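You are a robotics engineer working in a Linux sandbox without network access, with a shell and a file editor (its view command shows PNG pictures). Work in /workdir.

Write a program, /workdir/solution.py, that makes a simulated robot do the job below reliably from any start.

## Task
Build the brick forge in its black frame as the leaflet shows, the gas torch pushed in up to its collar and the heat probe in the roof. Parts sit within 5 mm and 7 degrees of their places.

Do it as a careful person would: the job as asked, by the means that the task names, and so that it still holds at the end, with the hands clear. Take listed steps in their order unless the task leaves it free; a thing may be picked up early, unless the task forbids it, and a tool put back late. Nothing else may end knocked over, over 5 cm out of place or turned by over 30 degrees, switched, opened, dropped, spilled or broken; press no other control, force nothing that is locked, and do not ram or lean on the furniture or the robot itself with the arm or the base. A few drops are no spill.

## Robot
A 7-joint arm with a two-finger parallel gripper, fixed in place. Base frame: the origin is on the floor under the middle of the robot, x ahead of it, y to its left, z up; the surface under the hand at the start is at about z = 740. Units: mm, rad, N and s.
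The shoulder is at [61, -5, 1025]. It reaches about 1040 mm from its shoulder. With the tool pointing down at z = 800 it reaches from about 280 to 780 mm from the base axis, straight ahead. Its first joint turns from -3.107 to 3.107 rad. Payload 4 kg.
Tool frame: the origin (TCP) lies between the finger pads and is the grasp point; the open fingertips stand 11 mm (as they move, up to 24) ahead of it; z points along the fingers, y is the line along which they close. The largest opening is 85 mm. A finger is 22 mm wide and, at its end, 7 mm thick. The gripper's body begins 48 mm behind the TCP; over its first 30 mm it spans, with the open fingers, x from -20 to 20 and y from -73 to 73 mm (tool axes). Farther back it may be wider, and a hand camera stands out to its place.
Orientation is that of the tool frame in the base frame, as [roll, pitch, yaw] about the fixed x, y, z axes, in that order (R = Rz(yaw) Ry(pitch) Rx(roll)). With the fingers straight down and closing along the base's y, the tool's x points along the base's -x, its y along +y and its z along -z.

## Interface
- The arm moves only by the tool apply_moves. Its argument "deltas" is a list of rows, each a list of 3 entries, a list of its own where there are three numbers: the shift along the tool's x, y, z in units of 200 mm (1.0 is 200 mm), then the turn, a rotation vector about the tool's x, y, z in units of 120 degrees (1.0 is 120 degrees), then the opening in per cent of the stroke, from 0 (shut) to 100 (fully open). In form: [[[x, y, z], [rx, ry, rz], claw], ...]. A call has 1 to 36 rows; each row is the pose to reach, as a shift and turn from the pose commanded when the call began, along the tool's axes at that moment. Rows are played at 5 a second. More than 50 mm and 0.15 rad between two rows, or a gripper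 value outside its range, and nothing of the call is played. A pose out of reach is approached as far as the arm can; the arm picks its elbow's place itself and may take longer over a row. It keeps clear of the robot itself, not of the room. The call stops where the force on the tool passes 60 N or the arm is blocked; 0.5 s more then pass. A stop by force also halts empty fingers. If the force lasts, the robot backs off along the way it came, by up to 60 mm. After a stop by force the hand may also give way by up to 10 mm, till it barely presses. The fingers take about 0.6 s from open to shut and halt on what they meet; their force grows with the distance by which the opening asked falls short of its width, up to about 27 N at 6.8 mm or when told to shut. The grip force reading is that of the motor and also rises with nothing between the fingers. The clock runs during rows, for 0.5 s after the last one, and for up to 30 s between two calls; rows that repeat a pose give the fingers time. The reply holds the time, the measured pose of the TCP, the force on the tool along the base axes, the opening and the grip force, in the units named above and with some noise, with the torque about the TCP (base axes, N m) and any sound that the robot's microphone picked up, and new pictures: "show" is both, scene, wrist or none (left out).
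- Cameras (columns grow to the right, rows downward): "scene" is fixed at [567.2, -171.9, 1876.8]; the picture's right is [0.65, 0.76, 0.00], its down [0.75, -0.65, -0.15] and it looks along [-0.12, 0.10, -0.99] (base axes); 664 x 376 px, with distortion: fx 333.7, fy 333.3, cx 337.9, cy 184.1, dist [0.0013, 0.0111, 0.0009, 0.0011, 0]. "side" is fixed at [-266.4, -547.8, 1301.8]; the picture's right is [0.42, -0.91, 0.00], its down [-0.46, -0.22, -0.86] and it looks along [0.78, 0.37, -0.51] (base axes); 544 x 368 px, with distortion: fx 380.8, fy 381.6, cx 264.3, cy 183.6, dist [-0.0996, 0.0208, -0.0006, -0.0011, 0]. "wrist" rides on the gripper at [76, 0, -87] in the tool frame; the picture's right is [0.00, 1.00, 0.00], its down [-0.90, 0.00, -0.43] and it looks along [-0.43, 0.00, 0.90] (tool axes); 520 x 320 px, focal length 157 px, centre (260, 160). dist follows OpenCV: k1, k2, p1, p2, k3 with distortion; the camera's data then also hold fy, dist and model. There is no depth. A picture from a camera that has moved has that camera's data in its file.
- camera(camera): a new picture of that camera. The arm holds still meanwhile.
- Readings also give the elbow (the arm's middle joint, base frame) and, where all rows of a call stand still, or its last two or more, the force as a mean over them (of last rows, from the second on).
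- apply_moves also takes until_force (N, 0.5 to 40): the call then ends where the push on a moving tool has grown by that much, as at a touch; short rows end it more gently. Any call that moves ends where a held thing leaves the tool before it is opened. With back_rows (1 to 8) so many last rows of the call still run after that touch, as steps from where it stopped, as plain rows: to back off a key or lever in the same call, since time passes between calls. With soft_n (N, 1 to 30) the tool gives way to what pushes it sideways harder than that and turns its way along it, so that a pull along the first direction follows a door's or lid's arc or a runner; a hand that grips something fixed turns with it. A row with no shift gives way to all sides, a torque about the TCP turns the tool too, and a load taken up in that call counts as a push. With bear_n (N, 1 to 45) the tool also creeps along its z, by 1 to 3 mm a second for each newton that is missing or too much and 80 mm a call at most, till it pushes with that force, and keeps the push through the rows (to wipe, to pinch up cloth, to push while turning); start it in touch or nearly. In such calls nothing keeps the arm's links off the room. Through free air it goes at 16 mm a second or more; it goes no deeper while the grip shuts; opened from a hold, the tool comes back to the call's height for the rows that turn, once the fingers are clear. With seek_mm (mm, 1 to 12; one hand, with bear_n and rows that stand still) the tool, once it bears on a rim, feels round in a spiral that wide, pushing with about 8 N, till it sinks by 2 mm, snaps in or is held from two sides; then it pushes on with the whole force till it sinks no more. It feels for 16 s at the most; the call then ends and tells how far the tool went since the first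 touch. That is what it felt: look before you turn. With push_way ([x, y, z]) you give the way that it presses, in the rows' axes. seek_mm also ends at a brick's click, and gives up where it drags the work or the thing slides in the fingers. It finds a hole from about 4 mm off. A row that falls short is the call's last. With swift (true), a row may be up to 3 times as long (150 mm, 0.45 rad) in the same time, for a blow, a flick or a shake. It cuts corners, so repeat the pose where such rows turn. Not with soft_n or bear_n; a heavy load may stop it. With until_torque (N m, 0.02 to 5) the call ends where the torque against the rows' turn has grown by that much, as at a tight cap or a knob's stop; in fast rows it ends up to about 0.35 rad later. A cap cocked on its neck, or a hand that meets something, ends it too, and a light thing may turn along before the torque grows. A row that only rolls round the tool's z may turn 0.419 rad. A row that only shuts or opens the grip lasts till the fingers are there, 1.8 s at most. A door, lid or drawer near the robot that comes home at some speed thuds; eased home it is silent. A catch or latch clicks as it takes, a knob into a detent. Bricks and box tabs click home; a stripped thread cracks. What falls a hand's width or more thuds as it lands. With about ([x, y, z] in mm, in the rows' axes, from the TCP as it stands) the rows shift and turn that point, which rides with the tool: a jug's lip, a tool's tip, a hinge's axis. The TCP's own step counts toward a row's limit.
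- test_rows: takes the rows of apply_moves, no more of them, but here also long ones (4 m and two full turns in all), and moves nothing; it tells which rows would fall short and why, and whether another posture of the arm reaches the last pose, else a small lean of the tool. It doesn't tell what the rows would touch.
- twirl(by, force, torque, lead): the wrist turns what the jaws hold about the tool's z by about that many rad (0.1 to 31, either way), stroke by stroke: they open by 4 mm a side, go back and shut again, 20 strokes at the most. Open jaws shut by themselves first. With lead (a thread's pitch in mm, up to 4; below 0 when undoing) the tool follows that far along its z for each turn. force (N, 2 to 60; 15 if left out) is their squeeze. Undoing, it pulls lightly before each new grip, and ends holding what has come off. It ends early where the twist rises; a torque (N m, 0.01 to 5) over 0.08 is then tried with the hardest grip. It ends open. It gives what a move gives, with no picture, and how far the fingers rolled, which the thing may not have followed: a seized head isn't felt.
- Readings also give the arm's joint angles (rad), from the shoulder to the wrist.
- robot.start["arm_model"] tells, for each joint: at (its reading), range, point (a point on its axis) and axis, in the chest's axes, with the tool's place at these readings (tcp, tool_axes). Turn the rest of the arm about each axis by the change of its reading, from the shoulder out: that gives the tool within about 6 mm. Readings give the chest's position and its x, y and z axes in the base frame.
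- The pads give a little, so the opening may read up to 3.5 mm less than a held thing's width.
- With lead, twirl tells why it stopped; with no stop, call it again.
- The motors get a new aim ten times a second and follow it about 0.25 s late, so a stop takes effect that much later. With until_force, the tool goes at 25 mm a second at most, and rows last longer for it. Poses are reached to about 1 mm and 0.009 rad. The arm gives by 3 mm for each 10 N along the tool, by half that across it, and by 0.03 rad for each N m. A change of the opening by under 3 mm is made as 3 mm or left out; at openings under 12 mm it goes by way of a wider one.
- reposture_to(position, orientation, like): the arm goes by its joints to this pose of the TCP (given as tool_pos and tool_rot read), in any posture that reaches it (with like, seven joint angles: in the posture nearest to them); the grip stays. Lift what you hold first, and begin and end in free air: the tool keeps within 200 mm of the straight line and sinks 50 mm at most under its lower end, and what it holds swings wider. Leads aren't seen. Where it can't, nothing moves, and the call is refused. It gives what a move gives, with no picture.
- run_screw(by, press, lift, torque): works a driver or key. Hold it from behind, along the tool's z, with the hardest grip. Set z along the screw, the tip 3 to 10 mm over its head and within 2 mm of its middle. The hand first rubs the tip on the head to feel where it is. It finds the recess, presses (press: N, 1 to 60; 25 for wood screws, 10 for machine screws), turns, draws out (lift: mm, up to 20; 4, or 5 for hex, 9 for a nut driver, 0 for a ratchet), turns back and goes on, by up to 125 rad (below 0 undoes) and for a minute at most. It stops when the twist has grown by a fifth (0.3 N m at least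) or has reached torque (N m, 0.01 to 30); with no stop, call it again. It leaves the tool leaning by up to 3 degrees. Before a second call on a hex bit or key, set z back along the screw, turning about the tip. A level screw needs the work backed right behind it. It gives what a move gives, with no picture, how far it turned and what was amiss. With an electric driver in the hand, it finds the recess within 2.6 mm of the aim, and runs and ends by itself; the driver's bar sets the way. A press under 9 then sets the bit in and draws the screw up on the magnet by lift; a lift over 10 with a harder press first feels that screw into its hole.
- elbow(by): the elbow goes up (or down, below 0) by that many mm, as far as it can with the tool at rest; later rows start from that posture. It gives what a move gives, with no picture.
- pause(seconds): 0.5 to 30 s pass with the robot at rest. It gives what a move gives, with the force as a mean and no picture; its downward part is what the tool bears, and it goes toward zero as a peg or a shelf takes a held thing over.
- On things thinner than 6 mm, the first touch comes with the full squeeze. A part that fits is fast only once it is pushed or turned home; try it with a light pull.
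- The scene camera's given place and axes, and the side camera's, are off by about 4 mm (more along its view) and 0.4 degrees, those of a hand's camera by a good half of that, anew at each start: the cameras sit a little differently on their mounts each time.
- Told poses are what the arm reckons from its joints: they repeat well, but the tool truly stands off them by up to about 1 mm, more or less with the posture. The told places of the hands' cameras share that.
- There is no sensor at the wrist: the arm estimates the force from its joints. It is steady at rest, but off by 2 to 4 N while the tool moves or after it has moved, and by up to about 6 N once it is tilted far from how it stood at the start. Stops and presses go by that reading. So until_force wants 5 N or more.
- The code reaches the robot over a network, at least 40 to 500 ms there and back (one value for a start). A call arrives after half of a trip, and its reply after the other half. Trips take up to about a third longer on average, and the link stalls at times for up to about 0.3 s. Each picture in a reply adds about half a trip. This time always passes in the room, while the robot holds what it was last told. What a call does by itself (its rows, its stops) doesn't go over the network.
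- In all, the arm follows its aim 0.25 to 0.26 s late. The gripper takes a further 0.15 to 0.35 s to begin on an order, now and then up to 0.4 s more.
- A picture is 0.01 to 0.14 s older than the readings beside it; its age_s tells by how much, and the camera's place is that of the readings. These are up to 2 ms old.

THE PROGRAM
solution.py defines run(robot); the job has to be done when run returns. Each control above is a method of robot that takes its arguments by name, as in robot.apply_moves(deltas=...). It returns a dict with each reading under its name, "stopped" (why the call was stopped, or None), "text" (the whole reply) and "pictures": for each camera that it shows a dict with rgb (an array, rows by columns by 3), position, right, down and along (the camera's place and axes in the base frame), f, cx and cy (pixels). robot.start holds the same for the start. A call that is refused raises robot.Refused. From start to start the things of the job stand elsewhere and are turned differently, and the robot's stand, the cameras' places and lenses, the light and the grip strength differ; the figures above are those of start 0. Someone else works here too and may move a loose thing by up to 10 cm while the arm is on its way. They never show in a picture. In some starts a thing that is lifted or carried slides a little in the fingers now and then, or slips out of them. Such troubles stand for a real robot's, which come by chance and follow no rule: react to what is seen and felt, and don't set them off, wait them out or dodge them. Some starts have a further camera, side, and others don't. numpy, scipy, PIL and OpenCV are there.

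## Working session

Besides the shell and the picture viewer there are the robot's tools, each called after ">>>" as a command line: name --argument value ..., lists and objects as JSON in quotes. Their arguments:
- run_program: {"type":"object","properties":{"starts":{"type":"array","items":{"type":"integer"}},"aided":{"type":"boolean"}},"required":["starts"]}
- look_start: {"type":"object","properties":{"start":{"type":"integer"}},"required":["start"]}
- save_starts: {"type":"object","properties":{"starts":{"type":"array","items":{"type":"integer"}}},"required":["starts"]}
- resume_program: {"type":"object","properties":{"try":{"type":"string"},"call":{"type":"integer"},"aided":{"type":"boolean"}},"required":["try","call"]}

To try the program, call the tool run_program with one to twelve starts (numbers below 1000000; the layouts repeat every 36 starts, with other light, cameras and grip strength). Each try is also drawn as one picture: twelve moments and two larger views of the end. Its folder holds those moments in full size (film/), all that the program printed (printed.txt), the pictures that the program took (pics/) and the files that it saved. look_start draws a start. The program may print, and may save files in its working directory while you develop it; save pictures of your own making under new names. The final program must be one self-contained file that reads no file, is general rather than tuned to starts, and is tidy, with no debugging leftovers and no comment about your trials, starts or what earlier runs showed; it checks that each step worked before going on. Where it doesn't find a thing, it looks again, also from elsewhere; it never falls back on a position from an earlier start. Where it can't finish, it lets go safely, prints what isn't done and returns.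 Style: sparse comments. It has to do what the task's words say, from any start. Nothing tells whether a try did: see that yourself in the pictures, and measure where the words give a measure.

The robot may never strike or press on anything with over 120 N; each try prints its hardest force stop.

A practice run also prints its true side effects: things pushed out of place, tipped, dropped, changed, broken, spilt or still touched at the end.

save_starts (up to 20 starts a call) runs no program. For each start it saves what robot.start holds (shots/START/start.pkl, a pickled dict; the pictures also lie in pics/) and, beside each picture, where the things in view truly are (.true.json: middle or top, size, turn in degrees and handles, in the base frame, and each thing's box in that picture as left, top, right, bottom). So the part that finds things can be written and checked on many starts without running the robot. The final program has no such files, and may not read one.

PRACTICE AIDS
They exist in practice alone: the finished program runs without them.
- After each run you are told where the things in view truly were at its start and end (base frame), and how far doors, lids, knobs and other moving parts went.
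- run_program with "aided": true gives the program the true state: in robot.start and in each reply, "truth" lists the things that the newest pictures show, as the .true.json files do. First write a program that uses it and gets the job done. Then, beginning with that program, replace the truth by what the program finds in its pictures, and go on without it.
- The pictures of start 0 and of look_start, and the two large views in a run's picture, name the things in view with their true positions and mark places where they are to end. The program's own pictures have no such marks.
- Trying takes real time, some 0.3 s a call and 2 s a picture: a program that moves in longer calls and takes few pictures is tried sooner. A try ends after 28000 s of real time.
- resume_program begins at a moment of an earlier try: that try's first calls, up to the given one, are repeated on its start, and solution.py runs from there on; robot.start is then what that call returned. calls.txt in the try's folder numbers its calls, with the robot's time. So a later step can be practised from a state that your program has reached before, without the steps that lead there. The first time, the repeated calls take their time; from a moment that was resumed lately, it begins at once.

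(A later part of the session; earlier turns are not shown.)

```bash
cd /workdir; ls; wc -l src/*.py tools/*.py; cat runs/010_start4/dev.txt | head -150
```

```text
build.sh
pics
runs
shots
solution.py
src
start0
tools
   168 src/a_geom.py
   157 src/b_models.py
   189 src/c_vision.py
    64 src/d_kin.py
   228 src/e_detect.py
    56 src/f_arm.py
   351 src/g_plan.py
   343 src/h_job.py
    12 tools/cls.py
    31 tools/col.py
    25 tools/col2.py
    15 tools/col3.py
    21 tools/common.py
    12 tools/cr.py
    29 tools/det1.py
    13 tools/det2.py
    10 tools/det3.py
    68 tools/dev.py
    17 tools/e1.py
    26 tools/e2.py
    34 tools/e3.py
     8 tools/e4.py
    28 tools/e5.py
    72 tools/explib.py
     7 tools/hv.py
    22 tools/leaf.py
     3 tools/lib.py
    75 tools/model.py
    23 tools/model2.py
    22 tools/pl1.py
    11 tools/pl2.py
    19 tools/pl3.py
    33 tools/sv.py
     3 tools/sv2.py
    23 tools/tomo.py
    30 tools/tri.py
  2248 total
   t9 play 1 jaws 85/85.1  off [-0.2,-0.7,0.3] [4.0,-1.0,6.0] F [0.0,-1.0,1.0] dq 0.05  
   t11 play 9 jaws 85/85.1  off [1.8,-0.8,1.4] [1.0,2.0,2.0] F [0.0,-1.0,2.0] dq 0.25  
   t14 play 9 jaws 85/85.1  off [2.1,-0.5,0.2] [-5.0,1.0,-1.0] F [-1.0,-1.0,2.0] dq 0.59  
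   t16 play 4 jaws 85/85.1  off [1.6,-0.6,1.4] [3.0,9.0,7.0] F [0.0,-2.0,1.0] dq 0.46  
   t18 play 8 jaws 85/85.1  off [0.3,-0.8,0.2] [1.0,-1.0,8.0] F [-1.0,-1.0,1.0] dq 0.05  
STOCK True wall b[521.0,259.0,778.0] wall b[447.0,471.0,778.0] drille[677.0,-176.0,766.0] roof b[359.0,267.0,756.0] roof b[385.0,-355.0,756.0] hearth[681.0,118.0,751.0] door b[350.0,-168.0,781.0] door b[354.0,27.0,781.0] back b[334.0,133.0,770.0] heat p[487.0,169.0,752.0] gas to[478.0,-92.0,761.0] ['leaflet', 'probe stand', 'torch stand', 'clutter', 'clutter']
   t30 play 11 jaws 85/85.1  off [2.2,-0.3,0.9] [6.0,2.0,6.0] F [-0.0,-0.0,1.0] dq 0.05  
   t34 play 14 jaws 85/85.1  off [1.3,-0.6,0.8] [-2.0,5.0,1.0] F [0.0,-1.0,-0.0] dq 0.41  
   t38 play 14 jaws 85/85.1  off [1.7,-1.0,0.6] [-4.0,-0.0,4.0] F [-0.0,0.0,2.0] dq 0.86  
FRAME [525.0,60.7,740.0] 0.02 moved [-0.6,-1.0,0.0] mount [0.3,1.0,0.1,1.7,-0.9,2.9]
MOVE hearth slab -> hearth slab cost 0.9 width 55.0 open 67 G [0.0,0.0,17.0] z [-0.0,0.0,-1.0] real 44
   t47 play 29 jaws 85/85.1  off [2.8,-2.0,2.0] [4.0,0.0,3.0] F [-0.0,-0.0,1.0] dq 0.08  
  #8 confirm hearth slab [680.1,116.2,751.0] moved [-0.5,-0.9,-0.0] support 0.86 colour 0.97 vs truth [-0.9,-0.8,-0.0] tilt 0
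   t51 play 1 jaws 67/67.2  off [2.8,-0.7,1.7] [4.0,0.0,7.0] F [-1.0,-0.0,0.0] dq 0.08  
   t56 play 7 jaws 67/67.2 {'until_force': 8} off [3.1,-1.4,1.4] [2.0,0.0,7.0] F [-0.0,-1.0,3.0] dq 0.06  
   t57 play 1 jaws 0/54.7  off [2.6,-1.3,1.5] [0.0,0.0,5.0] F [-1.0,-0.0,4.0] dq 0.06  
   t59 play 8 jaws 0/54.7  off [2.7,-0.8,2.2] [4.0,-2.0,7.0] F [0.0,-1.0,-3.0] dq 0.07  
  #9 held hearth slab shift [1.6,1.1,1.6] turn [2.0,-36.0,6.0] support 0.78 vs truth [1.0,-0.6,2.8] tilt 0 in frame [159.0,55.7,114.8]
   t70 play 37 jaws 0/54.7  off [3.3,-0.3,0.1] [-2.0,-5.0,1.0] F [1.0,-1.0,-2.0] dq 1.01  
  #10 held hearth slab shift [-1.2,-1.2,-4.0] turn [-2.0,29.0,-5.0] support 0.90 vs truth [-1.1,-0.1,-0.9] tilt 2 in frame [-78.0,300.2,107.1]
   t71 play 2 jaws 0/54.7  off [4.2,-0.8,0.7] [1.0,-3.0,7.0] F [-1.0,-1.0,-1.0] dq 0.95  
   t72 play 1 jaws 0/54.7 {'until_force': 6} off [3.9,-0.6,0.8] [-0.0,2.0,7.0] F [-0.0,-2.0,-1.0] dq 0.93  
   t74 play 1 jaws 65/65.6  off [3.7,-0.2,0.9] [-6.0,-7.0,7.0] F [-1.0,-0.0,2.0] dq 0.94  
   t76 play 6 jaws 65/65.6  off [3.9,-0.7,1.1] [-6.0,-2.0,3.0] F [1.0,-0.0,1.0] dq 1.00  
MOVE hearth slab -> hearth slab cost 1.2 width 55.0 open 63 G [-5.0,0.0,17.0] z [0.0,0.0,-1.0] real 93
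   t83 play 25 jaws 85/85.1  off [4.1,-0.5,1.2] [-0.0,9.0,8.0] F [0.0,0.0,1.0] dq 0.25  
  #11 confirm hearth slab [449.0,359.5,751.0] moved [5.0,-0.5,-0.0] support 0.82 colour 0.97 vs truth [-0.0,0.5,-0.0] tilt 0
   t86 play 1 jaws 67/67.2  off [4.0,-0.8,1.3] [-1.0,9.0,3.0] F [1.0,0.0,0.0] dq 0.25  
   t90 play 7 jaws 67/67.2 {'until_force': 8} off [3.9,-0.1,0.3] [-2.0,9.0,3.0] F [-2.0,-2.0,2.0] dq 0.22  
   t92 play 1 jaws 0/55.0  off [3.8,-0.2,0.6] [-1.0,9.0,3.0] F [-2.0,-2.0,3.0] dq 0.23  
   t94 play 8 jaws 0/55.0  off [3.4,-0.6,0.4] [-2.0,7.0,3.0] F [-1.0,-0.0,-4.0] dq 0.27  
  #12 held hearth slab shift [4.3,0.5,-1.7] turn [1.0,2.0,5.0] support 0.88 vs truth [0.2,0.6,-1.2] tilt 0 in frame [-76.7,298.9,109.8]
   t97 play 11 jaws 0/55.0  off [2.1,-1.0,0.5] [-1.0,3.0,7.0] F [-0.0,0.0,-1.0] dq 0.28  
   t100 play 2 jaws 0/55.0 {'until_force': 9} off [1.9,-0.5,0.7] [-1.0,3.0,7.0] F [0.0,-1.0,-3.0] dq 0.25  
  #13 held hearth slab shift [-0.4,-0.7,-0.8] turn [-1.0,16.0,-3.0] support 0.91 vs truth [0.0,0.4,-2.3] tilt 0 in frame [-2.0,-1.2,72.7]
  #13 forge [-0.3,-0.05,0.05] -0.1
   t102 play 5 jaws 0/36.8 {'until_force': 9} off [0.5,-0.9,21.6] [1.0,5.0,2.0] F [-1.0,-1.0,1.0] dq 0.23 stopped in row 3: the held thing left the tool; the commanded pose is now the measured one 
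TROUBLE the hearth slab has slipped out of the fingers
   t104 play 5 jaws 0/0.0  off [-0.1,0.3,0.1] [-0.0,2.0,-0.0] F [0.0,-0.0,0.0] dq 0.26  
   t106 play 8 jaws 85/85.1  off [0.4,-0.7,0.2] [1.0,-4.0,3.0] F [1.0,0.0,1.0] dq 0.11  
   t109 play 8 jaws 85/85.1  off [0.5,-1.2,-0.2] [2.0,-4.0,1.0] F [0.0,-1.0,1.0] dq 0.47  
   t111 play 4 jaws 85/85.1  off [-0.1,-0.8,-0.0] [-1.0,-8.0,-2.0] F [1.0,0.0,2.0] dq 0.62  
   t114 play 9 jaws 85/85.1  off [0.7,0.5,-0.3] [-0.0,-1.0,2.0] F [-0.0,-2.0,1.0] dq 0.29  
   t117 play 9 jaws 85/85.1  off [0.2,0.4,0.3] [5.0,-3.0,-4.0] F [-0.0,0.0,1.0] dq 0.01  
STOCK False wall b[522.0,256.0,778.0] wall b[447.0,471.0,778.0] drille[676.0,-176.0,766.0] roof b[358.0,266.0,756.0] roof b[384.0,-355.0,756.0] door b[349.0,-168.0,781.0] door b[354.0,26.0,781.0] back b[334.0,132.0,770.0] heat p[487.0,168.0,752.0] gas to[476.0,-93.0,763.0] ['leaflet', 'probe stand', 'torch stand', 'clutter', 'clutter']
   t127 play 3 jaws 85/85.1  off [1.1,0.0,0.0] [-0.0,-3.0,-7.0] F [-0.0,-0.0,1.0] dq 0.11  
   t130 play 8 jaws 85/85.1  off [0.0,-0.7,0.4] [4.0,-0.0,-0.0] F [-0.0,-1.0,1.0] dq 0.12  
   t133 play 8 jaws 85/85.1  off [0.9,-0.1,0.5] [-1.0,-1.0,-1.0] F [-0.0,-1.0,2.0] dq 0.29  
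   t136 play 8 jaws 85/85.1  off [0.0,-0.4,-0.2] [-2.0,-1.0,0.0] F [-1.0,0.0,2.0] dq 0.44  
   t140 play 8 jaws 85/85.1  off [0.5,0.1,0.0] [4.0,-3.0,-3.0] F [-1.0,-1.0,1.0] dq 0.68  
STOCK False wall b[447.0,471.0,778.0] wall b[522.0,256.0,778.0] drille[676.0,-176.0,766.0] roof b[358.0,266.0,756.0] roof b[384.0,-355.0,756.0] door b[349.0,-168.0,781.0] door b[354.0,26.0,781.0] back b[334.0,132.0,770.0] heat p[487.0,168.0,752.0] gas to[477.0,-92.0,763.0] ['leaflet', 'probe stand', 'torch stand', 'clutter', 'clutter', 'clutter']
TROUBLE the hearth slab is not in sight
   t152 play 4 jaws 85/85.1  off [0.6,-0.1,-0.2] [4.0,-1.0,-3.0] F [0.0,-1.0,0.0] dq 0.68  
   t155 play 13 jaws 85/85.1  off [0.6,-0.2,-0.4] [4.0,-0.0,-4.0] F [-1.0,1.0,1.0] dq 0.07  
   t158 play 8 jaws 85/85.1  off [0.4,-0.9,-0.3] [-2.0,1.0,-1.0] F [0.0,-0.0,2.0] dq 0.44  
   t160 play 4 jaws 85/85.1  off [-0.0,-0.8,0.3] [-2.0,-1.0,-0.0] F [-1.0,0.0,1.0] dq 0.55  
   t163 play 9 jaws 85/85.1  off [0.1,0.1,-0.2] [5.0,-1.0,2.0] F [0.0,0.0,1.0] dq 0.27  
   t166 play 9 jaws 85/85.1  off [0.6,0.2,-0.0] [2.0,-5.0,0.0] F [0.0,-0.0,0.0] dq 0.07  
STOCK False wall b[522.0,256.0,778.0] wall b[447.0,470.0,778.0] drille[676.0,-177.0,766.0] roof b[358.0,266.0,756.0] roof b[384.0,-355.0,756.0] door b[349.0,-168.0,781.0] door b[354.0,26.0,781.0] back b[333.0,132.0,770.0] heat p[487.0,167.0,751.0] gas to[476.0,-93.0,761.0] ['leaflet', 'probe stand', 'torch stand', 'clutter', 'clutter']
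   t174 play 3 jaws 85/85.1  off [1.0,-0.7,0.1] [-1.0,1.0,-0.0] F [-1.0,-1.0,2.0] dq 0.18  
   t176 play 8 jaws 85/85.1  off [1.4,0.1,0.3] [-2.0,1.0,-1.0] F [1.0,-2.0,1.0] dq 0.06  
   t178 play 8 jaws 85/85.1  off [-0.1,-0.1,-0.0] [-2.0,2.0,-1.0] F [-1.0,-1.0,2.0] dq 0.24  
   t182 play 8 jaws 85/85.1  off [0.3,-0.9,0.8] [-2.0,3.0,3.0] F [-0.0,-0.0,1.0] dq 0.40  
   t185 play 8 jaws 85/85.1  off [1.1,-0.6,0.5] [-1.0,3.0,2.0] F [0.0,-1.0,1.0] dq 0.64  
STOCK False wall b[522.0,256.0,778.0] wall b[447.0,470.0,778.0] drille[676.0,-177.0,766.0] roof b[358.0,266.0,756.0] roof b[384.0,-355.0,756.0] door b[349.0,-168.0,781.0] door b[354.0,26.0,781.0] back b[334.0,132.0,770.0] heat p[487.0,167.0,752.0] gas to[476.0,-92.0,762.0] ['leaflet', 'probe stand', 'torch stand', 'clutter', 'clutter', 'clutter']
TROUBLE the hearth slab is not in sight
   t194 play 4 jaws 85/85.1  off [0.1,-0.0,0.0] [-1.0,3.0,2.0] F [-0.0,-0.0,1.0] dq 0.64  
   t198 play 13 jaws 85/85.1  off [0.5,-0.1,-0.5] [-0.0,1.0,1.0] F [1.0,0.0,1.0] dq 0.03  
   t200 play 8 jaws 85/85.1  off [0.3,0.0,0.0] [-0.0,-2.0,-4.0] F [1.0,-1.0,2.0] dq 0.40  
   t202 play 4 jaws 85/85.1  off [-0.6,-0.3,-0.0] [-6.0,-6.0,1.0] F [-1.0,-1.0,2.0] dq 0.51  
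   t205 play 9 jaws 85/85.1  off [0.3,-0.8,-0.1] [4.0,-1.0,-0.0] F [-1.0,-1.0,1.0] dq 0.18  
   t207 play 9 jaws 85/85.1  off [0.1,-0.9,0.3] [7.0,-3.0,5.0] F [-1.0,-1.0,1.0] dq 0.15  
STOCK False wall b[522.0,256.0,778.0] wall b[447.0,470.0,778.0] drille[676.0,-177.0,766.0] roof b[358.0,266.0,756.0] roof b[384.0,-354.0,756.0] door b[349.0,-168.0,781.0] door b[354.0,26.0,781.0] back b[333.0,133.0,770.0] heat p[487.0,167.0,751.0] gas to[476.0,-93.0,763.0] ['leaflet', 'probe stand', 'torch stand', 'clutter', 'clutter']
   t215 play 3 jaws 85/85.1  off [0.3,-0.3,0.4] [4.0,8.0,-0.0] F [-0.0,-0.0,-0.0] dq 0.26  
   t217 play 8 jaws 85/85.1  off [1.1,-0.3,-0.4] [-5.0,-1.0,4.0] F [0.0,-1.0,2.0] dq 0.01  
   t220 play 8 jaws 85/85.1  off [0.3,0.7,0.3] [1.0,2.0,-5.0] F [-0.0,-0.0,0.0] dq 0.18  
   t223 play 8 jaws 85/85.1  off [0.0,-1.1,0.9] [2.0,0.0,0.0] F [-0.0,-1.0,1.0] dq 0.36  
   t226 play 8 jaws 85/85.1  off [0.4,-0.4,0.8] [-3.0,1.0,-2.0] F [0.0,-0.0,1.0] dq 0.59  
STOCK False wall b[522.0,256.0,778.0] wall b[447.0,471.0,778.0] drille[676.0,-176.0,766.0] roof b[358.0,266.0,756.0] roof b[384.0,-355.0,756.0] door b[349.0,-168.0,781.0] door b[354.0,26.0,781.0] back b[333.0,132.0,770.0] heat p[487.0,167.0,752.0] gas to[476.0,-92.0,762.0] ['leaflet', 'probe stand', 'torch stand', 'clutter', 'clutter', 'clutter']
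TROUBLE the hearth slab is not in sight
   t238 play 4 jaws 85/85.1  off [1.1,-0.6,0.3] [-3.0,2.0,-2.0] F [-1.0,-0.0,1.0] dq 0.59  
   t241 play 13 jaws 85/85.1  off [0.7,-0.5,0.4] [4.0,-4.0,-4.0] F [-1.0,-0.0,2.0] dq 0.08  
   t244 play 8 jaws 85/85.1  off [0.8,-1.4,0.4] [1.0,-4.0,-4.0] F [-0.0,-1.0,1.0] dq 0.30  
   t246 play 4 jaws 85/85.1  off [0.1,-0.9,0.6] [1.0,-5.0,-0.0] F [-1.0,-0.0,1.0] dq 0.48  
   t249 play 9 jaws 85/85.1  off [0.6,0.2,0.7] [3.0,1.0,-3.0] F [-0.0,-1.0,2.0] dq 0.16  
   t252 play 9 jaws 85/85.1  off [0.5,-0.2,0.4] [8.0,-1.0,1.0] F [1.0,0.0,1.0] dq 0.18  
STOCK False wall b[522.0,256.0,778.0] wall b[447.0,471.0,778.0] drille[676.0,-177.0,766.0] roof b[358.0,266.0,756.0] door b[349.0,-168.0,781.0] door b[354.0,26.0,781.0] back b[333.0,132.0,770.0] heat p[487.0,167.0,752.0] gas to[477.0,-93.0,761.0] ['leaflet', 'probe stand', 'torch stand', 'clutter', 'clutter', 'clutter']
   t262 play 3 jaws 85/85.1  off [1.2,-0.5,0.2] [2.0,1.0,-3.0] F [-0.0,-0.0,0.0] dq 0.29  
   t264 play 8 jaws 85/85.1  off [0.8,-0.3,0.4] [-5.0,-3.0,3.0] F [-0.0,-2.0,2.0] dq 0.04  
   t267 play 8 jaws 85/85.1  off [-0.4,0.1,0.2] [-4.0,4.0,-1.0] F [-0.0,-0.0,2.0] dq 0.14  
   t270 play 8 jaws 85/85.1  off [-0.3,-0.8,1.3] [1.0,-1.0,2.0] F [0.0,-2.0,2.0] dq 0.28  
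   t273 play 8 jaws 85/85.1  off [0.8,-0.5,0.3] [-3.0,-1.0,-1.0] F [-1.0,-1.0,1.0] dq 0.52  
STOCK False wall b[447.0,471.0,778.0] wall b[522.0,256.0,778.0] drille[676.0,-176.0,766.0] roof b[358.0,266.0,756.0] roof b[384.0,-355.0,756.0] door b[349.0,-168.0,781.0] door b[354.0,26.0,781.0] back b[334.0,132.0,770.0] heat p[487.0,167.0,752.0] gas to[476.0,-92.0,762.0] ['leaflet', 'probe stand', 'torch stand', 'clutter', 'clutter', 'clutter']
TROUBLE the hearth slab is not in sight
   t287 play 4 jaws 85/85.1  off [0.8,-0.3,0.8] [-5.0,0.0,-1.0] F [-1.0,-1.0,1.0] dq 0.52  
   t290 play 13 jaws 85/85.1  off [0.7,-0.4,0.3] [4.0,-0.0,-2.0] F [-0.0,-2.0,0.0] dq 0.14  
   t293 play 8 jaws 85/85.1  off [0.4,-0.4,0.6] [-2.0,-2.0,0.0] F [-1.0,-1.0,1.0] dq 0.25  
   t295 play 4 jaws 85/85.1  off [0.2,-1.2,0.8] [-2.0,-1.0,1.0] F [-1.0,0.0,2.0] dq 0.38  
   t298 play 9 jaws 85/85.1  off [1.0,0.4,-0.2] [-2.0,4.0,-0.0] F [-1.0,0.0,1.0] dq 0.05  
   t301 play 9 jaws 85/85.1  off [0.0,0.3,0.6] [6.0,-5.0,0.0] F [1.0,-0.0,1.0] dq 0.28  
STOCK False wall b[522.0,256.0,778.0] wall b[447.0,470.0,778.0] drille[676.0,-177.0,766.0] roof b[358.0,266.0,756.0] roof b[384.0,-355.0,756.0] door b[349.0,-168.0,781.0] door b[354.0,26.0,781.0] back b[333.0,132.0,770.0] heat p[487.0,167.0,752.0] gas to[476.0,-93.0,762.0] ['leaflet', 'probe stand', 'torch stand', 'clutter', 'clutter']
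   t308 play 3 jaws 85/85.1  off [0.2,-0.1,0.5] [-4.0,-0.0,2.0] F [1.0,-1.0,1.0] dq 0.38  
   t310 play 8 jaws 85/85.1  off [0.8,-0.3,0.5] [-3.0,-1.0,-2.0] F [2.0,-1.0,1.0] dq 0.10  
   t314 play 8 jaws 85/85.1  off [1.0,-0.9,0.4] [-2.0,2.0,-0.0] F [-0.0,0.0,2.0] dq 0.09  
   t317 play 8 jaws 85/85.1  off [0.4,-0.8,0.5] [-1.0,-2.0,0.0] F [-1.0,-1.0,0.0] dq 0.24  
   t320 play 8 jaws 85/85.1  off [0.7,0.4,0.4] [-1.0,1.0,-3.0] F [-0.0,0.0,2.0] dq 0.48  
STOCK False wall b[522.0,256.0,778.0] wall b[447.0,470.0,778.0] drille[676.0,-177.0,766.0] roof b[358.0,266.0,756.0] roof b[384.0,-355.0,756.0] door b[349.0,-168.0,781.0] door b[354.0,26.0,781.0] back b[334.0,132.0,770.0] heat p[487.0,167.0,752.0] gas to[476.0,-92.0,762.0] ['leaflet', 'probe stand', 'torch stand', 'clutter', 'clutter', 'clutter']
TROUBLE the hearth slab is not in sight
   t331 play 4 jaws 85/85.1  off [0.5,-0.7,1.0] [-3.0,1.0,-3.0] F [-1.0,-0.0,0.0] dq 0.48  
   t334 play 13 jaws 85/85.1  off [0.6,-1.0,0.1] [6.0,1.0,3.0] F [0.0,0.0,1.0] dq 0.18  
   t338 play 8 jaws 85/85.1  off [1.2,-0.9,0.5] [4.0,-4.0,2.0] F [0.0,0.0,1.0] dq 0.21  
   t339 play 4 jaws 85/85.1  off [0.8,-0.6,0.6] [-4.0,-8.0,-0.0] F [-1.0,-2.0,1.0] dq 0.34  
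   t342 play 9 jaws 85/85.1  off [0.7,-1.1,0.7] [-0.0,3.0,-3.0] F [0.0,-1.0,1.0] dq 0.02  
   t345 play 9 jaws 85/85.1  off [0.8,0.4,0.9] [4.0,1.0,-1.0] F [1.0,-2.0,2.0] dq 0.30  
STOCK False wall b[447.0,470.0,778.0] wall b[522.0,256.0,778.0] drille[676.0,-177.0,766.0] roof b[358.0,266.0,756.0] roof b[384.0,-355.0,756.0] door b[349.0,-168.0,781.0] door b[354.0,26.0,781.0] back b[333.0,132.0,770.0] heat p[487.0,167.0,752.0] gas to[476.0,-92.0,762.0] ['leaflet', 'probe stand', 'torch stand', 'clutter', 'clutter']
   t353 play 3 jaws 85/85.1  off [0.8,-0.2,1.3] [5.0,3.0,2.0] F [1.0,-1.0,0.0] dq 0.41  
   t356 play 8 jaws 85/85.1  off [-0.1,-1.3,1.1] [-5.0,1.0,3.0] F [-1.0,0.0,2.0] dq 0.19  
   t360 play 8 jaws 85/85.1  off [0.9,-0.3,1.3] [1.0,1.0,4.0] F [-0.0,-1.0,1.0] dq 0.00  
   t362 play 8 jaws 85/85.1  off [0.2,-0.3,1.1] [-1.0,-1.0,-1.0] F [-0.0,-1.0,1.0] dq 0.16  
   t365 play 8 jaws 85/85.1  off [0.6,-1.2,0.8] [-0.0,1.0,-1.0] F [-1.0,0.0,2.0] dq 0.40  
STOCK False wall b[447.0,470.0,778.0] wall b[522.0,256.0,778.0] drille[676.0,-177.0,766.0] roof b[358.0,266.0,756.0] roof b[384.0,-355.0,756.0] door b[354.0,26.0,781.0] door b[349.0,-168.0,781.0] back b[334.0,132.0,770.0] heat p[487.0,167.0,752.0] gas to[476.0,-92.0,761.0] ['leaflet', 'probe stand', 'torch stand', 'clutter', 'clutter', 'clutter']
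TROUBLE the hearth slab is not in sight
   t376 play 4 jaws 85/85.1  off [0.8,-1.0,0.8] [1.0,1.0,1.0] F [-0.0,-0.0,1.0] dq 0.40  
   t380 play 13 jaws 85/85.1  off [0.5,-1.4,0.4] [1.0,-0.0,-2.0] F [0.0,1.0,1.0] dq 0.25  
   t382 play 8 jaws 85/85.1  off [-0.0,-0.3,0.5] [-7.0,-2.0,1.0] F [-0.0,-1.0,1.0] dq 0.15  
   t384 play 4 jaws 85/85.1  off [0.7,-0.7,1.1] [1.0,-1.0,-3.0] F [-1.0,-2.0,2.0] dq 0.29  
   t387 play 9 jaws 85/85.1  off [0.8,-1.0,0.9] [5.0,2.0,-3.0] F [-0.0,-0.0,2.0] dq 0.03  
   t390 play 9 jaws 85/85.1  off [1.6,0.8,1.2] [-2.0,-1.0,-4.0] F [1.0,-1.0,2.0] dq 0.35  
STOCK False wall b[522.0,256.0,778.0] wall b[447.0,471.0,778.0] drille[676.0,-177.0,766.0] roof b[358.0,266.0,756.0] roof b[384.0,-355.0,756.0] door b[349.0,-168.0,781.0] door b[354.0,26.0,781.0] back b[334.0,132.0,770.0] heat p[488.0,167.0,761.0] gas to[476.0,-92.0,762.0] ['leaflet', 'probe stand', 'torch stand', 'clutter', 'clutter']
   t399 play 3 jaws 85/85.1  off [1.2,-1.0,0.4] [1.0,1.0,-2.0] F [-1.0,-2.0,2.0] dq 0.45  
   t402 play 8 jaws 85/85.1  off [-0.6,-1.4,1.4] [-3.0,3.0,4.0] F [1.0,-0.0,2.0] dq 0.23  
   t405 play 8 jaws 85/85.1  off [0.5,-0.9,1.3] [-2.0,1.0,-1.0] F [0.0,-2.0,1.0] dq 0.04  
   t408 play 8 jaws 85/85.1  off [1.1,-0.5,0.2] [-1.0,1.0,-1.0] F [-0.0,-0.0,1.0] dq 0.13  
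   t410 play 8 jaws 85/85.1  off [0.1,-0.7,0.7] [-5.0,-1.0,-4.0] F [1.0,0.0,2.0] dq 0.37  
STOCK False wall b[447.0,471.0,778.0] wall b[522.0,256.0,778.0] drille[676.0,-177.0,766.0] roof b[358.0,267.0,756.0] roof b[384.0,-355.0,756.0] door b[349.0,-168.0,781.0] door b[354.0,26.0,781.0] back b[334.0,132.0,770.0] heat p[487.0,167.0,752.0] gas to[476.0,-92.0,762.0] ['leaflet', 'probe stand', 'torch stand', 'clutter', 'clutter', 'clutter']
TROUBLE the hearth slab is not in sight
   t420 play 4 jaws 85/85.1  off [0.4,-0.9,0.6] [-3.0,-1.0,-1.0] F [-0.0,-1.0,1.0] dq 0.37  
   t424 play 13 jaws 85/85.1  off [0.2,-1.6,1.5] [4.0,-4.0,-2.0] F [-1.0,1.0,1.0] dq 0.28  
   t426 play 8 jaws 85/85.1  off [0.8,-0.4,0.5] [-1.0,0.0,-4.0] F [1.0,-0.0,1.0] dq 0.13  
   t428 play 4 jaws 85/85.1  off [0.8,-0.4,0.6] [0.0,-5.0,1.0] F [1.0,-1.0,2.0] dq 0.27  
   t431 play 9 jaws 85/85.1  off [0.9,0.4,1.3] [1.0,1.0,1.0] F [0.0,0.0,1.0] dq 0.05  
   t434 play 9 jaws 85/85.1  off [0.4,-0.1,1.3] [5.0,1.0,5.0] F [1.0,-0.0,1.0] dq 0.37  
STOCK False wall b[522.0,256.0,778.0] wall b[447.0,470.0,778.0] drille[676.0,-177.0,766.0] roof b[358.0,266.0,756.0] roof b[384.0,-355.0,756.0] door b[349.0,-169.0,781.0] door b[354.0,26.0,781.0] back b[333.0,132.0,770.0] heat p[487.0,167.0,751.0] gas to[477.0,-93.0,762.0] ['leaflet', 'probe stand', 'torch stand', 'clutter', 'clutter']
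   t442 play 3 jaws 85/85.1  off [1.0,-0.7,1.3] [2.0,1.0,-0.0] F [-0.0,0.0,1.0] dq 0.47  
   t444 play 8 jaws 85/85.1  off [1.1,-0.3,0.7] [4.0,-1.0,-2.0] F [0.0,-1.0,1.0] dq 0.28  
   t447 play 8 jaws 85/85.1  off [0.6,0.2,1.4] [-6.0,4.0,-0.0] F [0.0,-1.0,2.0] dq 0.09  
   t450 play 8 jaws 85/85.1  off [0.1,-1.3,1.6] [-1.0,2.0,-1.0] F [-0.0,-1.0,1.0] dq 0.08  
   t453 play 8 jaws 85/85.1  off [1.7,-0.2,0.8] [1.0,1.0,3.0] F [-1.0,-0.0,2.0] dq 0.32  
STOCK False wall b[522.0,256.0,778.0] wall b[447.0,470.0,778.0] drille[676.0,-176.0,766.0] roof b[358.0,266.0,756.0] roof b[384.0,-355.0,756.0] door b[354.0,26.0,781.0] door b[349.0,-168.0,781.0] back b[334.0,132.0,770.0] heat p[487.0,167.0,751.0] gas to[477.0,-92.0,762.0] ['leaflet', 'probe stand', 'torch stand', 'clutter', 'clutter', 'clutter']
TROUBLE the hearth slab is not in sight
```

```bash
cd /workdir; cat src/a_geom.py src/b_models.py
```

```text
"""Builds the brick forge: hearth, walls, back, roof, torch, probe, doors. Units: mm, rad, N."""
import functools
import itertools

import cv2
import numpy as np
from scipy.spatial.transform import Rotation

TABLE = 740.0
EX, EY, EZ = np.eye(3)


class Trouble(Exception):
    """A step did not go as planned."""


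# ---------------------------------------------------------------- geometry

def unit(v):
    v = np.asarray(v, float)
    return v / np.maximum(np.linalg.norm(v, axis=-1, keepdims=True), 1e-9)


def rot(v):
    return cv2.Rodrigues(np.asarray(v, float))[0]


def rotvec(R):
    return Rotation.from_matrix(R).as_rotvec()


def pose(t=(0, 0, 0), R=None):
    T = np.eye(4)
    T[:3, 3] = t
    if R is not None:
        T[:3, :3] = R
    return T


def flat(x, y, yaw, z=0.0):
    return pose((x, y, TABLE + z), rot(EZ * yaw))


def inv(T):
    return pose(-T[:3, :3].T @ T[:3, 3], T[:3, :3].T)


def apply(T, P):
    return np.asarray(P, float) @ T[:3, :3].T + T[:3, 3]


def shifted(T, d):
    return pose(T[:3, 3] + d, T[:3, :3])


def turned(T, w, about=None):
    about = T[:3, 3] if about is None else about
    R = rot(w)
    return pose(about + R @ (T[:3, 3] - about), R @ T[:3, :3])


def facing(t, z, x):
    """The pose at t whose z axis is z and whose x axis is as near to x as can be."""
    z = unit(z)
    x = unit(x - z * np.dot(x, z))
    return pose(t, np.column_stack([x, np.cross(z, x), z]))


def heading(angle):
    return np.array([np.cos(angle), np.sin(angle), 0.0])


def azimuth(v):
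    return np.arctan2(v[1], v[0])


def apart(A, B):
    return np.linalg.norm(A[:3, 3] - B[:3, 3]), np.linalg.norm(rotvec(A[:3, :3].T @ B[:3, :3]))


def between(A, B, step=35.0, turn=0.12):
    far, angle = apart(A, B)
    n = max(1, int(np.ceil(max(far / step, angle / turn))))
    w = rotvec(B[:3, :3] @ A[:3, :3].T)
    return [shifted(turned(A, w * f), (B[:3, 3] - A[:3, 3]) * f) for f in np.arange(1, n + 1) / n]


def through(A, poses, step=35.0):
    return [T for a, b in zip([A, *poses], poses) for T in between(a, b, step)]


class Boxes:
    """A set of oriented boxes: centres, half sizes and axes."""

    def __init__(self, c, h, R=None):
        self.c = np.asarray(c, float).reshape(-1, 3)
        self.h = np.asarray(h, float).reshape(-1, 3)
        self.R = np.tile(np.eye(3), (len(self.c), 1, 1)) if R is None else np.asarray(R, float).reshape(-1, 3, 3)

    @staticmethod
    def spans(rows):
        s = np.asarray(rows, float).reshape(-1, 3, 2)
        return Boxes(s.mean(2), np.abs(s[..., 1] - s[..., 0]) / 2)

    @staticmethod
    def join(sets):
        sets = list(sets) + [Boxes([], [])]
        return Boxes(*(np.concatenate([getattr(s, k) for s in sets]) for k in "chR"))

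    def at(self, T):
        return Boxes(apply(T, self.c), self.h, T[:3, :3] @ self.R)

    def along(self, poses):
        return Boxes.join(self.at(T) for T in poses)

    def grown(self, d):
        return Boxes(self.c, np.maximum(self.h + d, 0.01), self.R)

    def pick(self, keep):
        return Boxes(self.c[keep], self.h[keep], self.R[keep])

    def corners(self):
        signs = np.array(list(itertools.product((-1, 1), repeat=3)))
        return self.c[:, None] + (signs * self.h[:, None]) @ self.R.transpose(0, 2, 1)

    def distance(self, P):
        local = (np.asarray(P, float).reshape(-1, 3) - self.c[:, None]) @ self.R
        return np.linalg.norm(np.maximum(np.abs(local) - self.h[:, None], 0), axis=2).min(0, initial=1e9)

    def hide(self, eye, P):
        """Which of the points P are hidden from the eye."""
        o = (eye - self.c[:, None]) @ self.R
        d = (P - eye) @ self.R
        d = np.where(np.abs(d) < 1e-9, 1e-9, d)
        a, b = (-self.h[:, None] - o) / d, (self.h[:, None] - o) / d
        enter, leave = np.minimum(a, b).max(2), np.maximum(a, b).min(2)
        return ((enter < leave) & (enter < 1) & (leave > 0)).any(0)

    def gap(self, other, enough=25.0):
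        """A lower bound of the distance to the other set, by separating axes; below 0 they overlap."""
        d = other.c[None] - self.c[:, None]
        reach = np.einsum("nij,nj->ni", np.abs(self.R), self.h)[:, None] \
            + np.einsum("nij,nj->ni", np.abs(other.R), other.h)[None]
        i, j = np.nonzero((np.abs(d) - reach).max(2) < enough)
        if not len(i):
            return enough
        A, B = self.R[i].transpose(0, 2, 1), other.R[j].transpose(0, 2, 1)
        cross = np.cross(A[:, :, None], B[:, None]).reshape(-1, 9, 3)
        size = np.linalg.norm(cross, axis=2, keepdims=True)
        axes = np.concatenate([A, B, np.where(size > 1e-3, cross / np.maximum(size, 1e-3), A[:, :1])], 1)
        span = np.abs(axes @ self.R[i]) @ self.h[i][..., None] + np.abs(axes @ other.R[j]) @ other.h[j][..., None]
        return min(enough, (np.abs(axes @ d[i, j][..., None]) - span).max(1).min())


def box_edges(boxes, step=4.0):
    """Points along the convex edges of a union of boxes, with their direction and the normals of both faces."""
    rows = []
    for c, h, R in zip(boxes.c, boxes.h, boxes.R):
        for k in range(3):
            i, j = (k + 1) % 3, (k + 2) % 3
            n = int(2 * (h[k] - 1.5) / step)
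            for si, sj, s in itertools.product((-1, 1), (-1, 1), (np.arange(n + 1) - n / 2) * step):
                if h[k] >= 3:
                    p = c + R[:, k] * s + si * h[i] * R[:, i] + sj * h[j] * R[:, j]
                    rows.append([p, R[:, k], si * R[:, i], sj * R[:, j]])
    P, D, N1, N2 = np.array(rows).transpose(1, 0, 2)
    convex = (boxes.distance(P + 0.6 * N1 - 0.3 * N2) > 0) & (boxes.distance(P + 0.6 * N2 - 0.3 * N1) > 0)
    return P[convex], D[convex], N1[convex], N2[convex]


# ---------------------------------------------------------------- shapes

class Shape:
    """A rigid shape made of boxes, or one turned about its x axis and given as (x, radius) pairs."""

    def __init__(self, name, boxes=None, profile=None, colour=None, marks=(), rests=(), outline_only=False):
        self.name, self.colour, self.marks, self.rests, self.outline_only = name, colour, marks, rests, outline_only
        self.profile = None if profile is None else np.array(profile, float)
        if profile is None:
            self.boxes = boxes
            self.edges = box_edges(boxes)
            return
        spans = []
        for (a, ra), (b, rb) in zip(profile, profile[1:]):
            cuts = np.linspace(0, 1, 2 + int(abs(rb - ra) // 4))
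            for f, g in zip(cuts, cuts[1:]) if b > a else ():
                r = max(ra + f * (rb - ra), ra + g * (rb - ra))
                spans.append((a + f * (b - a), a + g * (b - a), -r, r, -r, r))
        square = Boxes.spans(spans)
        slim = Boxes(square.c, square.h * [1, 0.97, 0.5])
        self.boxes = Boxes.join(slim.at(pose(R=rot(EX * k * np.pi / 4))) for k in range(4))

    def inside(self, P):
        x, r = self.profile.T
        return np.hypot(P[..., 1], P[..., 2]) < np.interp(P[..., 0], x + 1e-6 * np.arange(len(x)), r, 0, 0) - 0.25

    def hides(self, eye, P):
        if self.profile is None:
            return self.boxes.grown(-0.15).hide(eye, P)
        steps = np.r_[0.7:10:0.7, 10:90:2.0]
        return self.inside(P[:, None] + unit(eye - P)[:, None] * steps[:, None]).any(1)

    def contour(self, eye):
        """The edge points that an eye, given in the shape's axes, sees; their directions and outward normals."""
        if self.profile is None:
            P, D, N1, N2 = self.edges
            ray = unit(eye - P)
            a, b = (ray * N1).sum(1), (ray * N2).sum(1)
            keep = (np.maximum(a, b) > 0.05) & (np.minimum(np.abs(a), np.abs(b)) > 0.03)
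            if self.outline_only:
                keep &= a * b < 0
            P, D, N = P[keep], D[keep], (N1 + N2)[keep]
        else:
            P, D, N = self.round_contour(eye)
        keep = ~self.hides(eye, P)
        P, D, N = P[keep], D[keep], N[keep]
        across = unit(np.cross(D, eye - P))
        N = across * np.sign((across * N).sum(1, keepdims=True))
        if self.outline_only:
            beyond = P + 2.0 * N
            keep = ~self.boxes.hide(eye, eye + 3 * (beyond - eye))
            P, D, N = P[keep], D[keep], N[keep]
        return P, D, N

    def round_contour(self, eye):
        rows = []
        off, bearing = max(np.hypot(eye[1], eye[2]), 1e-6), np.arctan2(eye[2], eye[1])
        for (a, ra), (b, rb) in zip(self.profile, self.profile[1:]):
            if b - a >= 4:
                slope, n = (rb - ra) / (b - a), int((b - a) // 3)
                for x in a + (np.arange(n) + 0.5) * (b - a) / n:
                    r = ra + slope * (x - a)
                    c = (r + slope * (eye[0] - x)) / off
                    for phi in (bearing + np.arccos(c), bearing - np.arccos(c)) if abs(c) < 1 else ():
                        out = np.array([0, np.cos(phi), np.sin(phi)])
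                        rows.append([EX * x + r * out, unit(EX + slope * out), out - slope * EX])
        for before, (x, r), after in zip(self.profile, self.profile[1:], self.profile[2:]):
            u, v = unit((x, r) - before), unit(after - (x, r))
            if u[0] * v[1] - u[1] * v[0] < -0.3:
                for phi in np.linspace(0, 2 * np.pi, max(8, int(2 * r)), endpoint=False):
                    out = np.array([0, np.cos(phi), np.sin(phi)])
                    p, n1, n2 = EX * x + r * out, u[0] * out - u[1] * EX, v[0] * out - v[1] * EX
                    if np.dot(eye - p, n1) * np.dot(eye - p, n2) < 0:
                        rows.append([p, np.cross(EX, out), n1 + n2])
        return np.array(rows).reshape(-1, 3, 3).transpose(1, 0, 2)


def brick(name, size, colour):
    half = np.array(size) / 2
    turns = [rot(w * np.pi / 2) for w in (0 * EX, EX, EY, 2 * EX, -EX, -EY)]
    return Shape(name, Boxes([0, 0, 0], half), colour=colour, rests=[pose(EZ * (np.abs(R[2]) @ half), R) for R in turns])


def mirrored(rows):
    return [r for x0, x1, y0, y1, z0, z1 in rows for r in ((x0, x1, y0, y1, z0, z1), (x0, x1, -y1, -y0, z0, z1))]


def fingertip(opening):
    """How far the fingertips stand ahead of the TCP."""
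    return np.sqrt(57.3 ** 2 - (opening / 2 - 5.5) ** 2) - 32.9


@functools.lru_cache(maxsize=None)
def hand(opening, camera=True):
    """The gripper, its camera and the wrist in the tool frame."""
    h, tip = opening / 2, fingertip(opening)
    root, joint = np.array([0, 13.2, -77.5]), np.array([0, h + 7.5, tip - 44.5])
    crank = np.array([0, 30.6, -83.5]) + rot(EX * (0.7 - np.arcsin((h - 5.5) / 57.3))) @ [0, 31.5, -3.75]
    heel = joint + [0, 18, -6.5]
    links = [(root, joint, 19.5, 6), (crank, heel, 13.5, 5.5), (heel, joint + [0, 0, 8], 13.5, 5.5),
             (crank, np.array([0, 30.6, -83.5]), 12, 7)]
    side = Boxes.join([Boxes((a + b) / 2, [wide, thick, np.linalg.norm(b - a) / 2 + 0.7 * thick],
                             facing(a, b - a, EX)[:3, :3]) for a, b, wide, thick in links]
                      + [Boxes.spans([(-11, 11, h, h + 7.5, tip - 20, tip), (-11, 11, h, h + 9, tip - 38, tip - 20)])])
    body = [(-37, 37, -20, 20, -90, -63), (-35, 35, -40, 40, -105, -72)]
    if camera:
        body += [(-38, 38, -44, 44, -150, -88), (36, 98, -23, 23, -125, -76), (-47, 47, -47, 47, -330, -145),
                 (30, 85, -48, 48, -205, -145)]
    return Boxes.join([side, side.at(pose(R=rot(EZ * np.pi))), Boxes.spans(body)])


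class Thing:
    def __init__(self, shape, T):
        self.shape, self.T, self.name = shape, T, shape.name

    @property
    def boxes(self):
        return self.shape.boxes.at(self.T)

    @property
    def at(self):
        return self.T[:3, 3]


# The frame's axes: x toward its back, y away from the torch rest, origin on the table under the chamber's middle.
FLOOR, LEDGE, RIM, POST = 14.0, 19.5, 27.0, 110.0
FRAME = Shape("frame", Boxes.spans(mirrored([
    (-117, 80, 61.5, 64.5, 0, RIM), (-77, 77, 28.3, 62, 0, LEDGE), (-115, -79, 16.5, 19.5, 0, 23.5),
    (63.5, 80, 61.5, 64.5, 0, POST), (77, 80, 49, 64.5, 0, POST),
    (-80, -63.5, 61.5, 64.5, 0, POST), (-80, -77, 49, 64.5, 0, POST)]) + [
    (-117, 80, -64.5, 64.5, 0, FLOOR), (77, 80, -64.5, 64.5, 0, 50), (-80, -77, -64.5, 64.5, 0, 23.5),
    (-117, -114, -64.5, 64.5, 0, RIM), (-20, 20, -185, 90, 0, 4.5), (-18, 18, -152, -144, 0, 47),
    (-18, -11.3, -152, -144, 0, 63), (11.3, 18, -152, -144, 0, 63)]), colour="iron", outline_only=True)
HOLDER = Shape("probe stand", Boxes.spans([(-18, 18, -18, 18, 0, 70), (-12, 12, -40, 40, 0, 3)]), colour="wood")
CRADLE = Shape("torch stand", Boxes.spans(mirrored([
    (-17, 17, 36, 44, 0, 25), (-17, -12, 36, 44, 0, 44), (12, 17, 36, 44, 0, 44)]) + [(-17, 17, -44, 44, 0, 6)]),
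    colour="wood")
LEAFLET = Shape("leaflet", Boxes([0, 0, 151], [1, 210, 151]).at(pose(R=rot(EY * 0.506))), outline_only=True)

HEARTH = brick("hearth slab", (152, 55, 22), "slate")
WALL = brick("wall brick", (152, 32, 76), "sand")
BACK = brick("back brick", (32, 54, 59.5), "sand")
ROOF = brick("roof brick", (48, 121, 32), "sand")
CROWN = brick("drilled roof brick", (52, 121, 52), "pink")
DOOR = brick("door brick", (32, 40, 82), "red")
# Both point along +x. Marks: a colour, where along the axis and how far beside it, and its weight.
TORCH = Shape("gas torch", profile=[
    (-90, 0), (-90, 5), (-68.5, 5), (-68.5, 20.5), (-63, 20.5), (-45, 10.5), (54, 10.5), (54, 17), (60, 17),
    (60, 12.5), (89, 12.5), (90, 11.5), (90, 0)], marks=[
    ("steel", (66, 75, 84), 0, 0.45), ("iron", range(-64, 50, 8), 0, 0.4), ("brass", (-85, -78), 0, 0.25),
    ("iron", range(-35, 50, 12), 22, -0.2)], rests=[pose(EZ * 18.7, rot(EY * 0.029))])
PROBE = Shape("heat probe", profile=[
    (-44.5, 0), (-44.5, 12), (-42, 14), (-26.5, 14), (-26.5, 9), (-19.5, 9), (-19.5, 5), (38.5, 5), (44.5, 1),
    (44.5, 0)], marks=[("yellow", (-39, -31), 0, 0.5), ("steel", range(-12, 40, 7), 0, 0.5)],
    rests=[pose(EZ * 10.4, rot(EY * 0.135))])
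```

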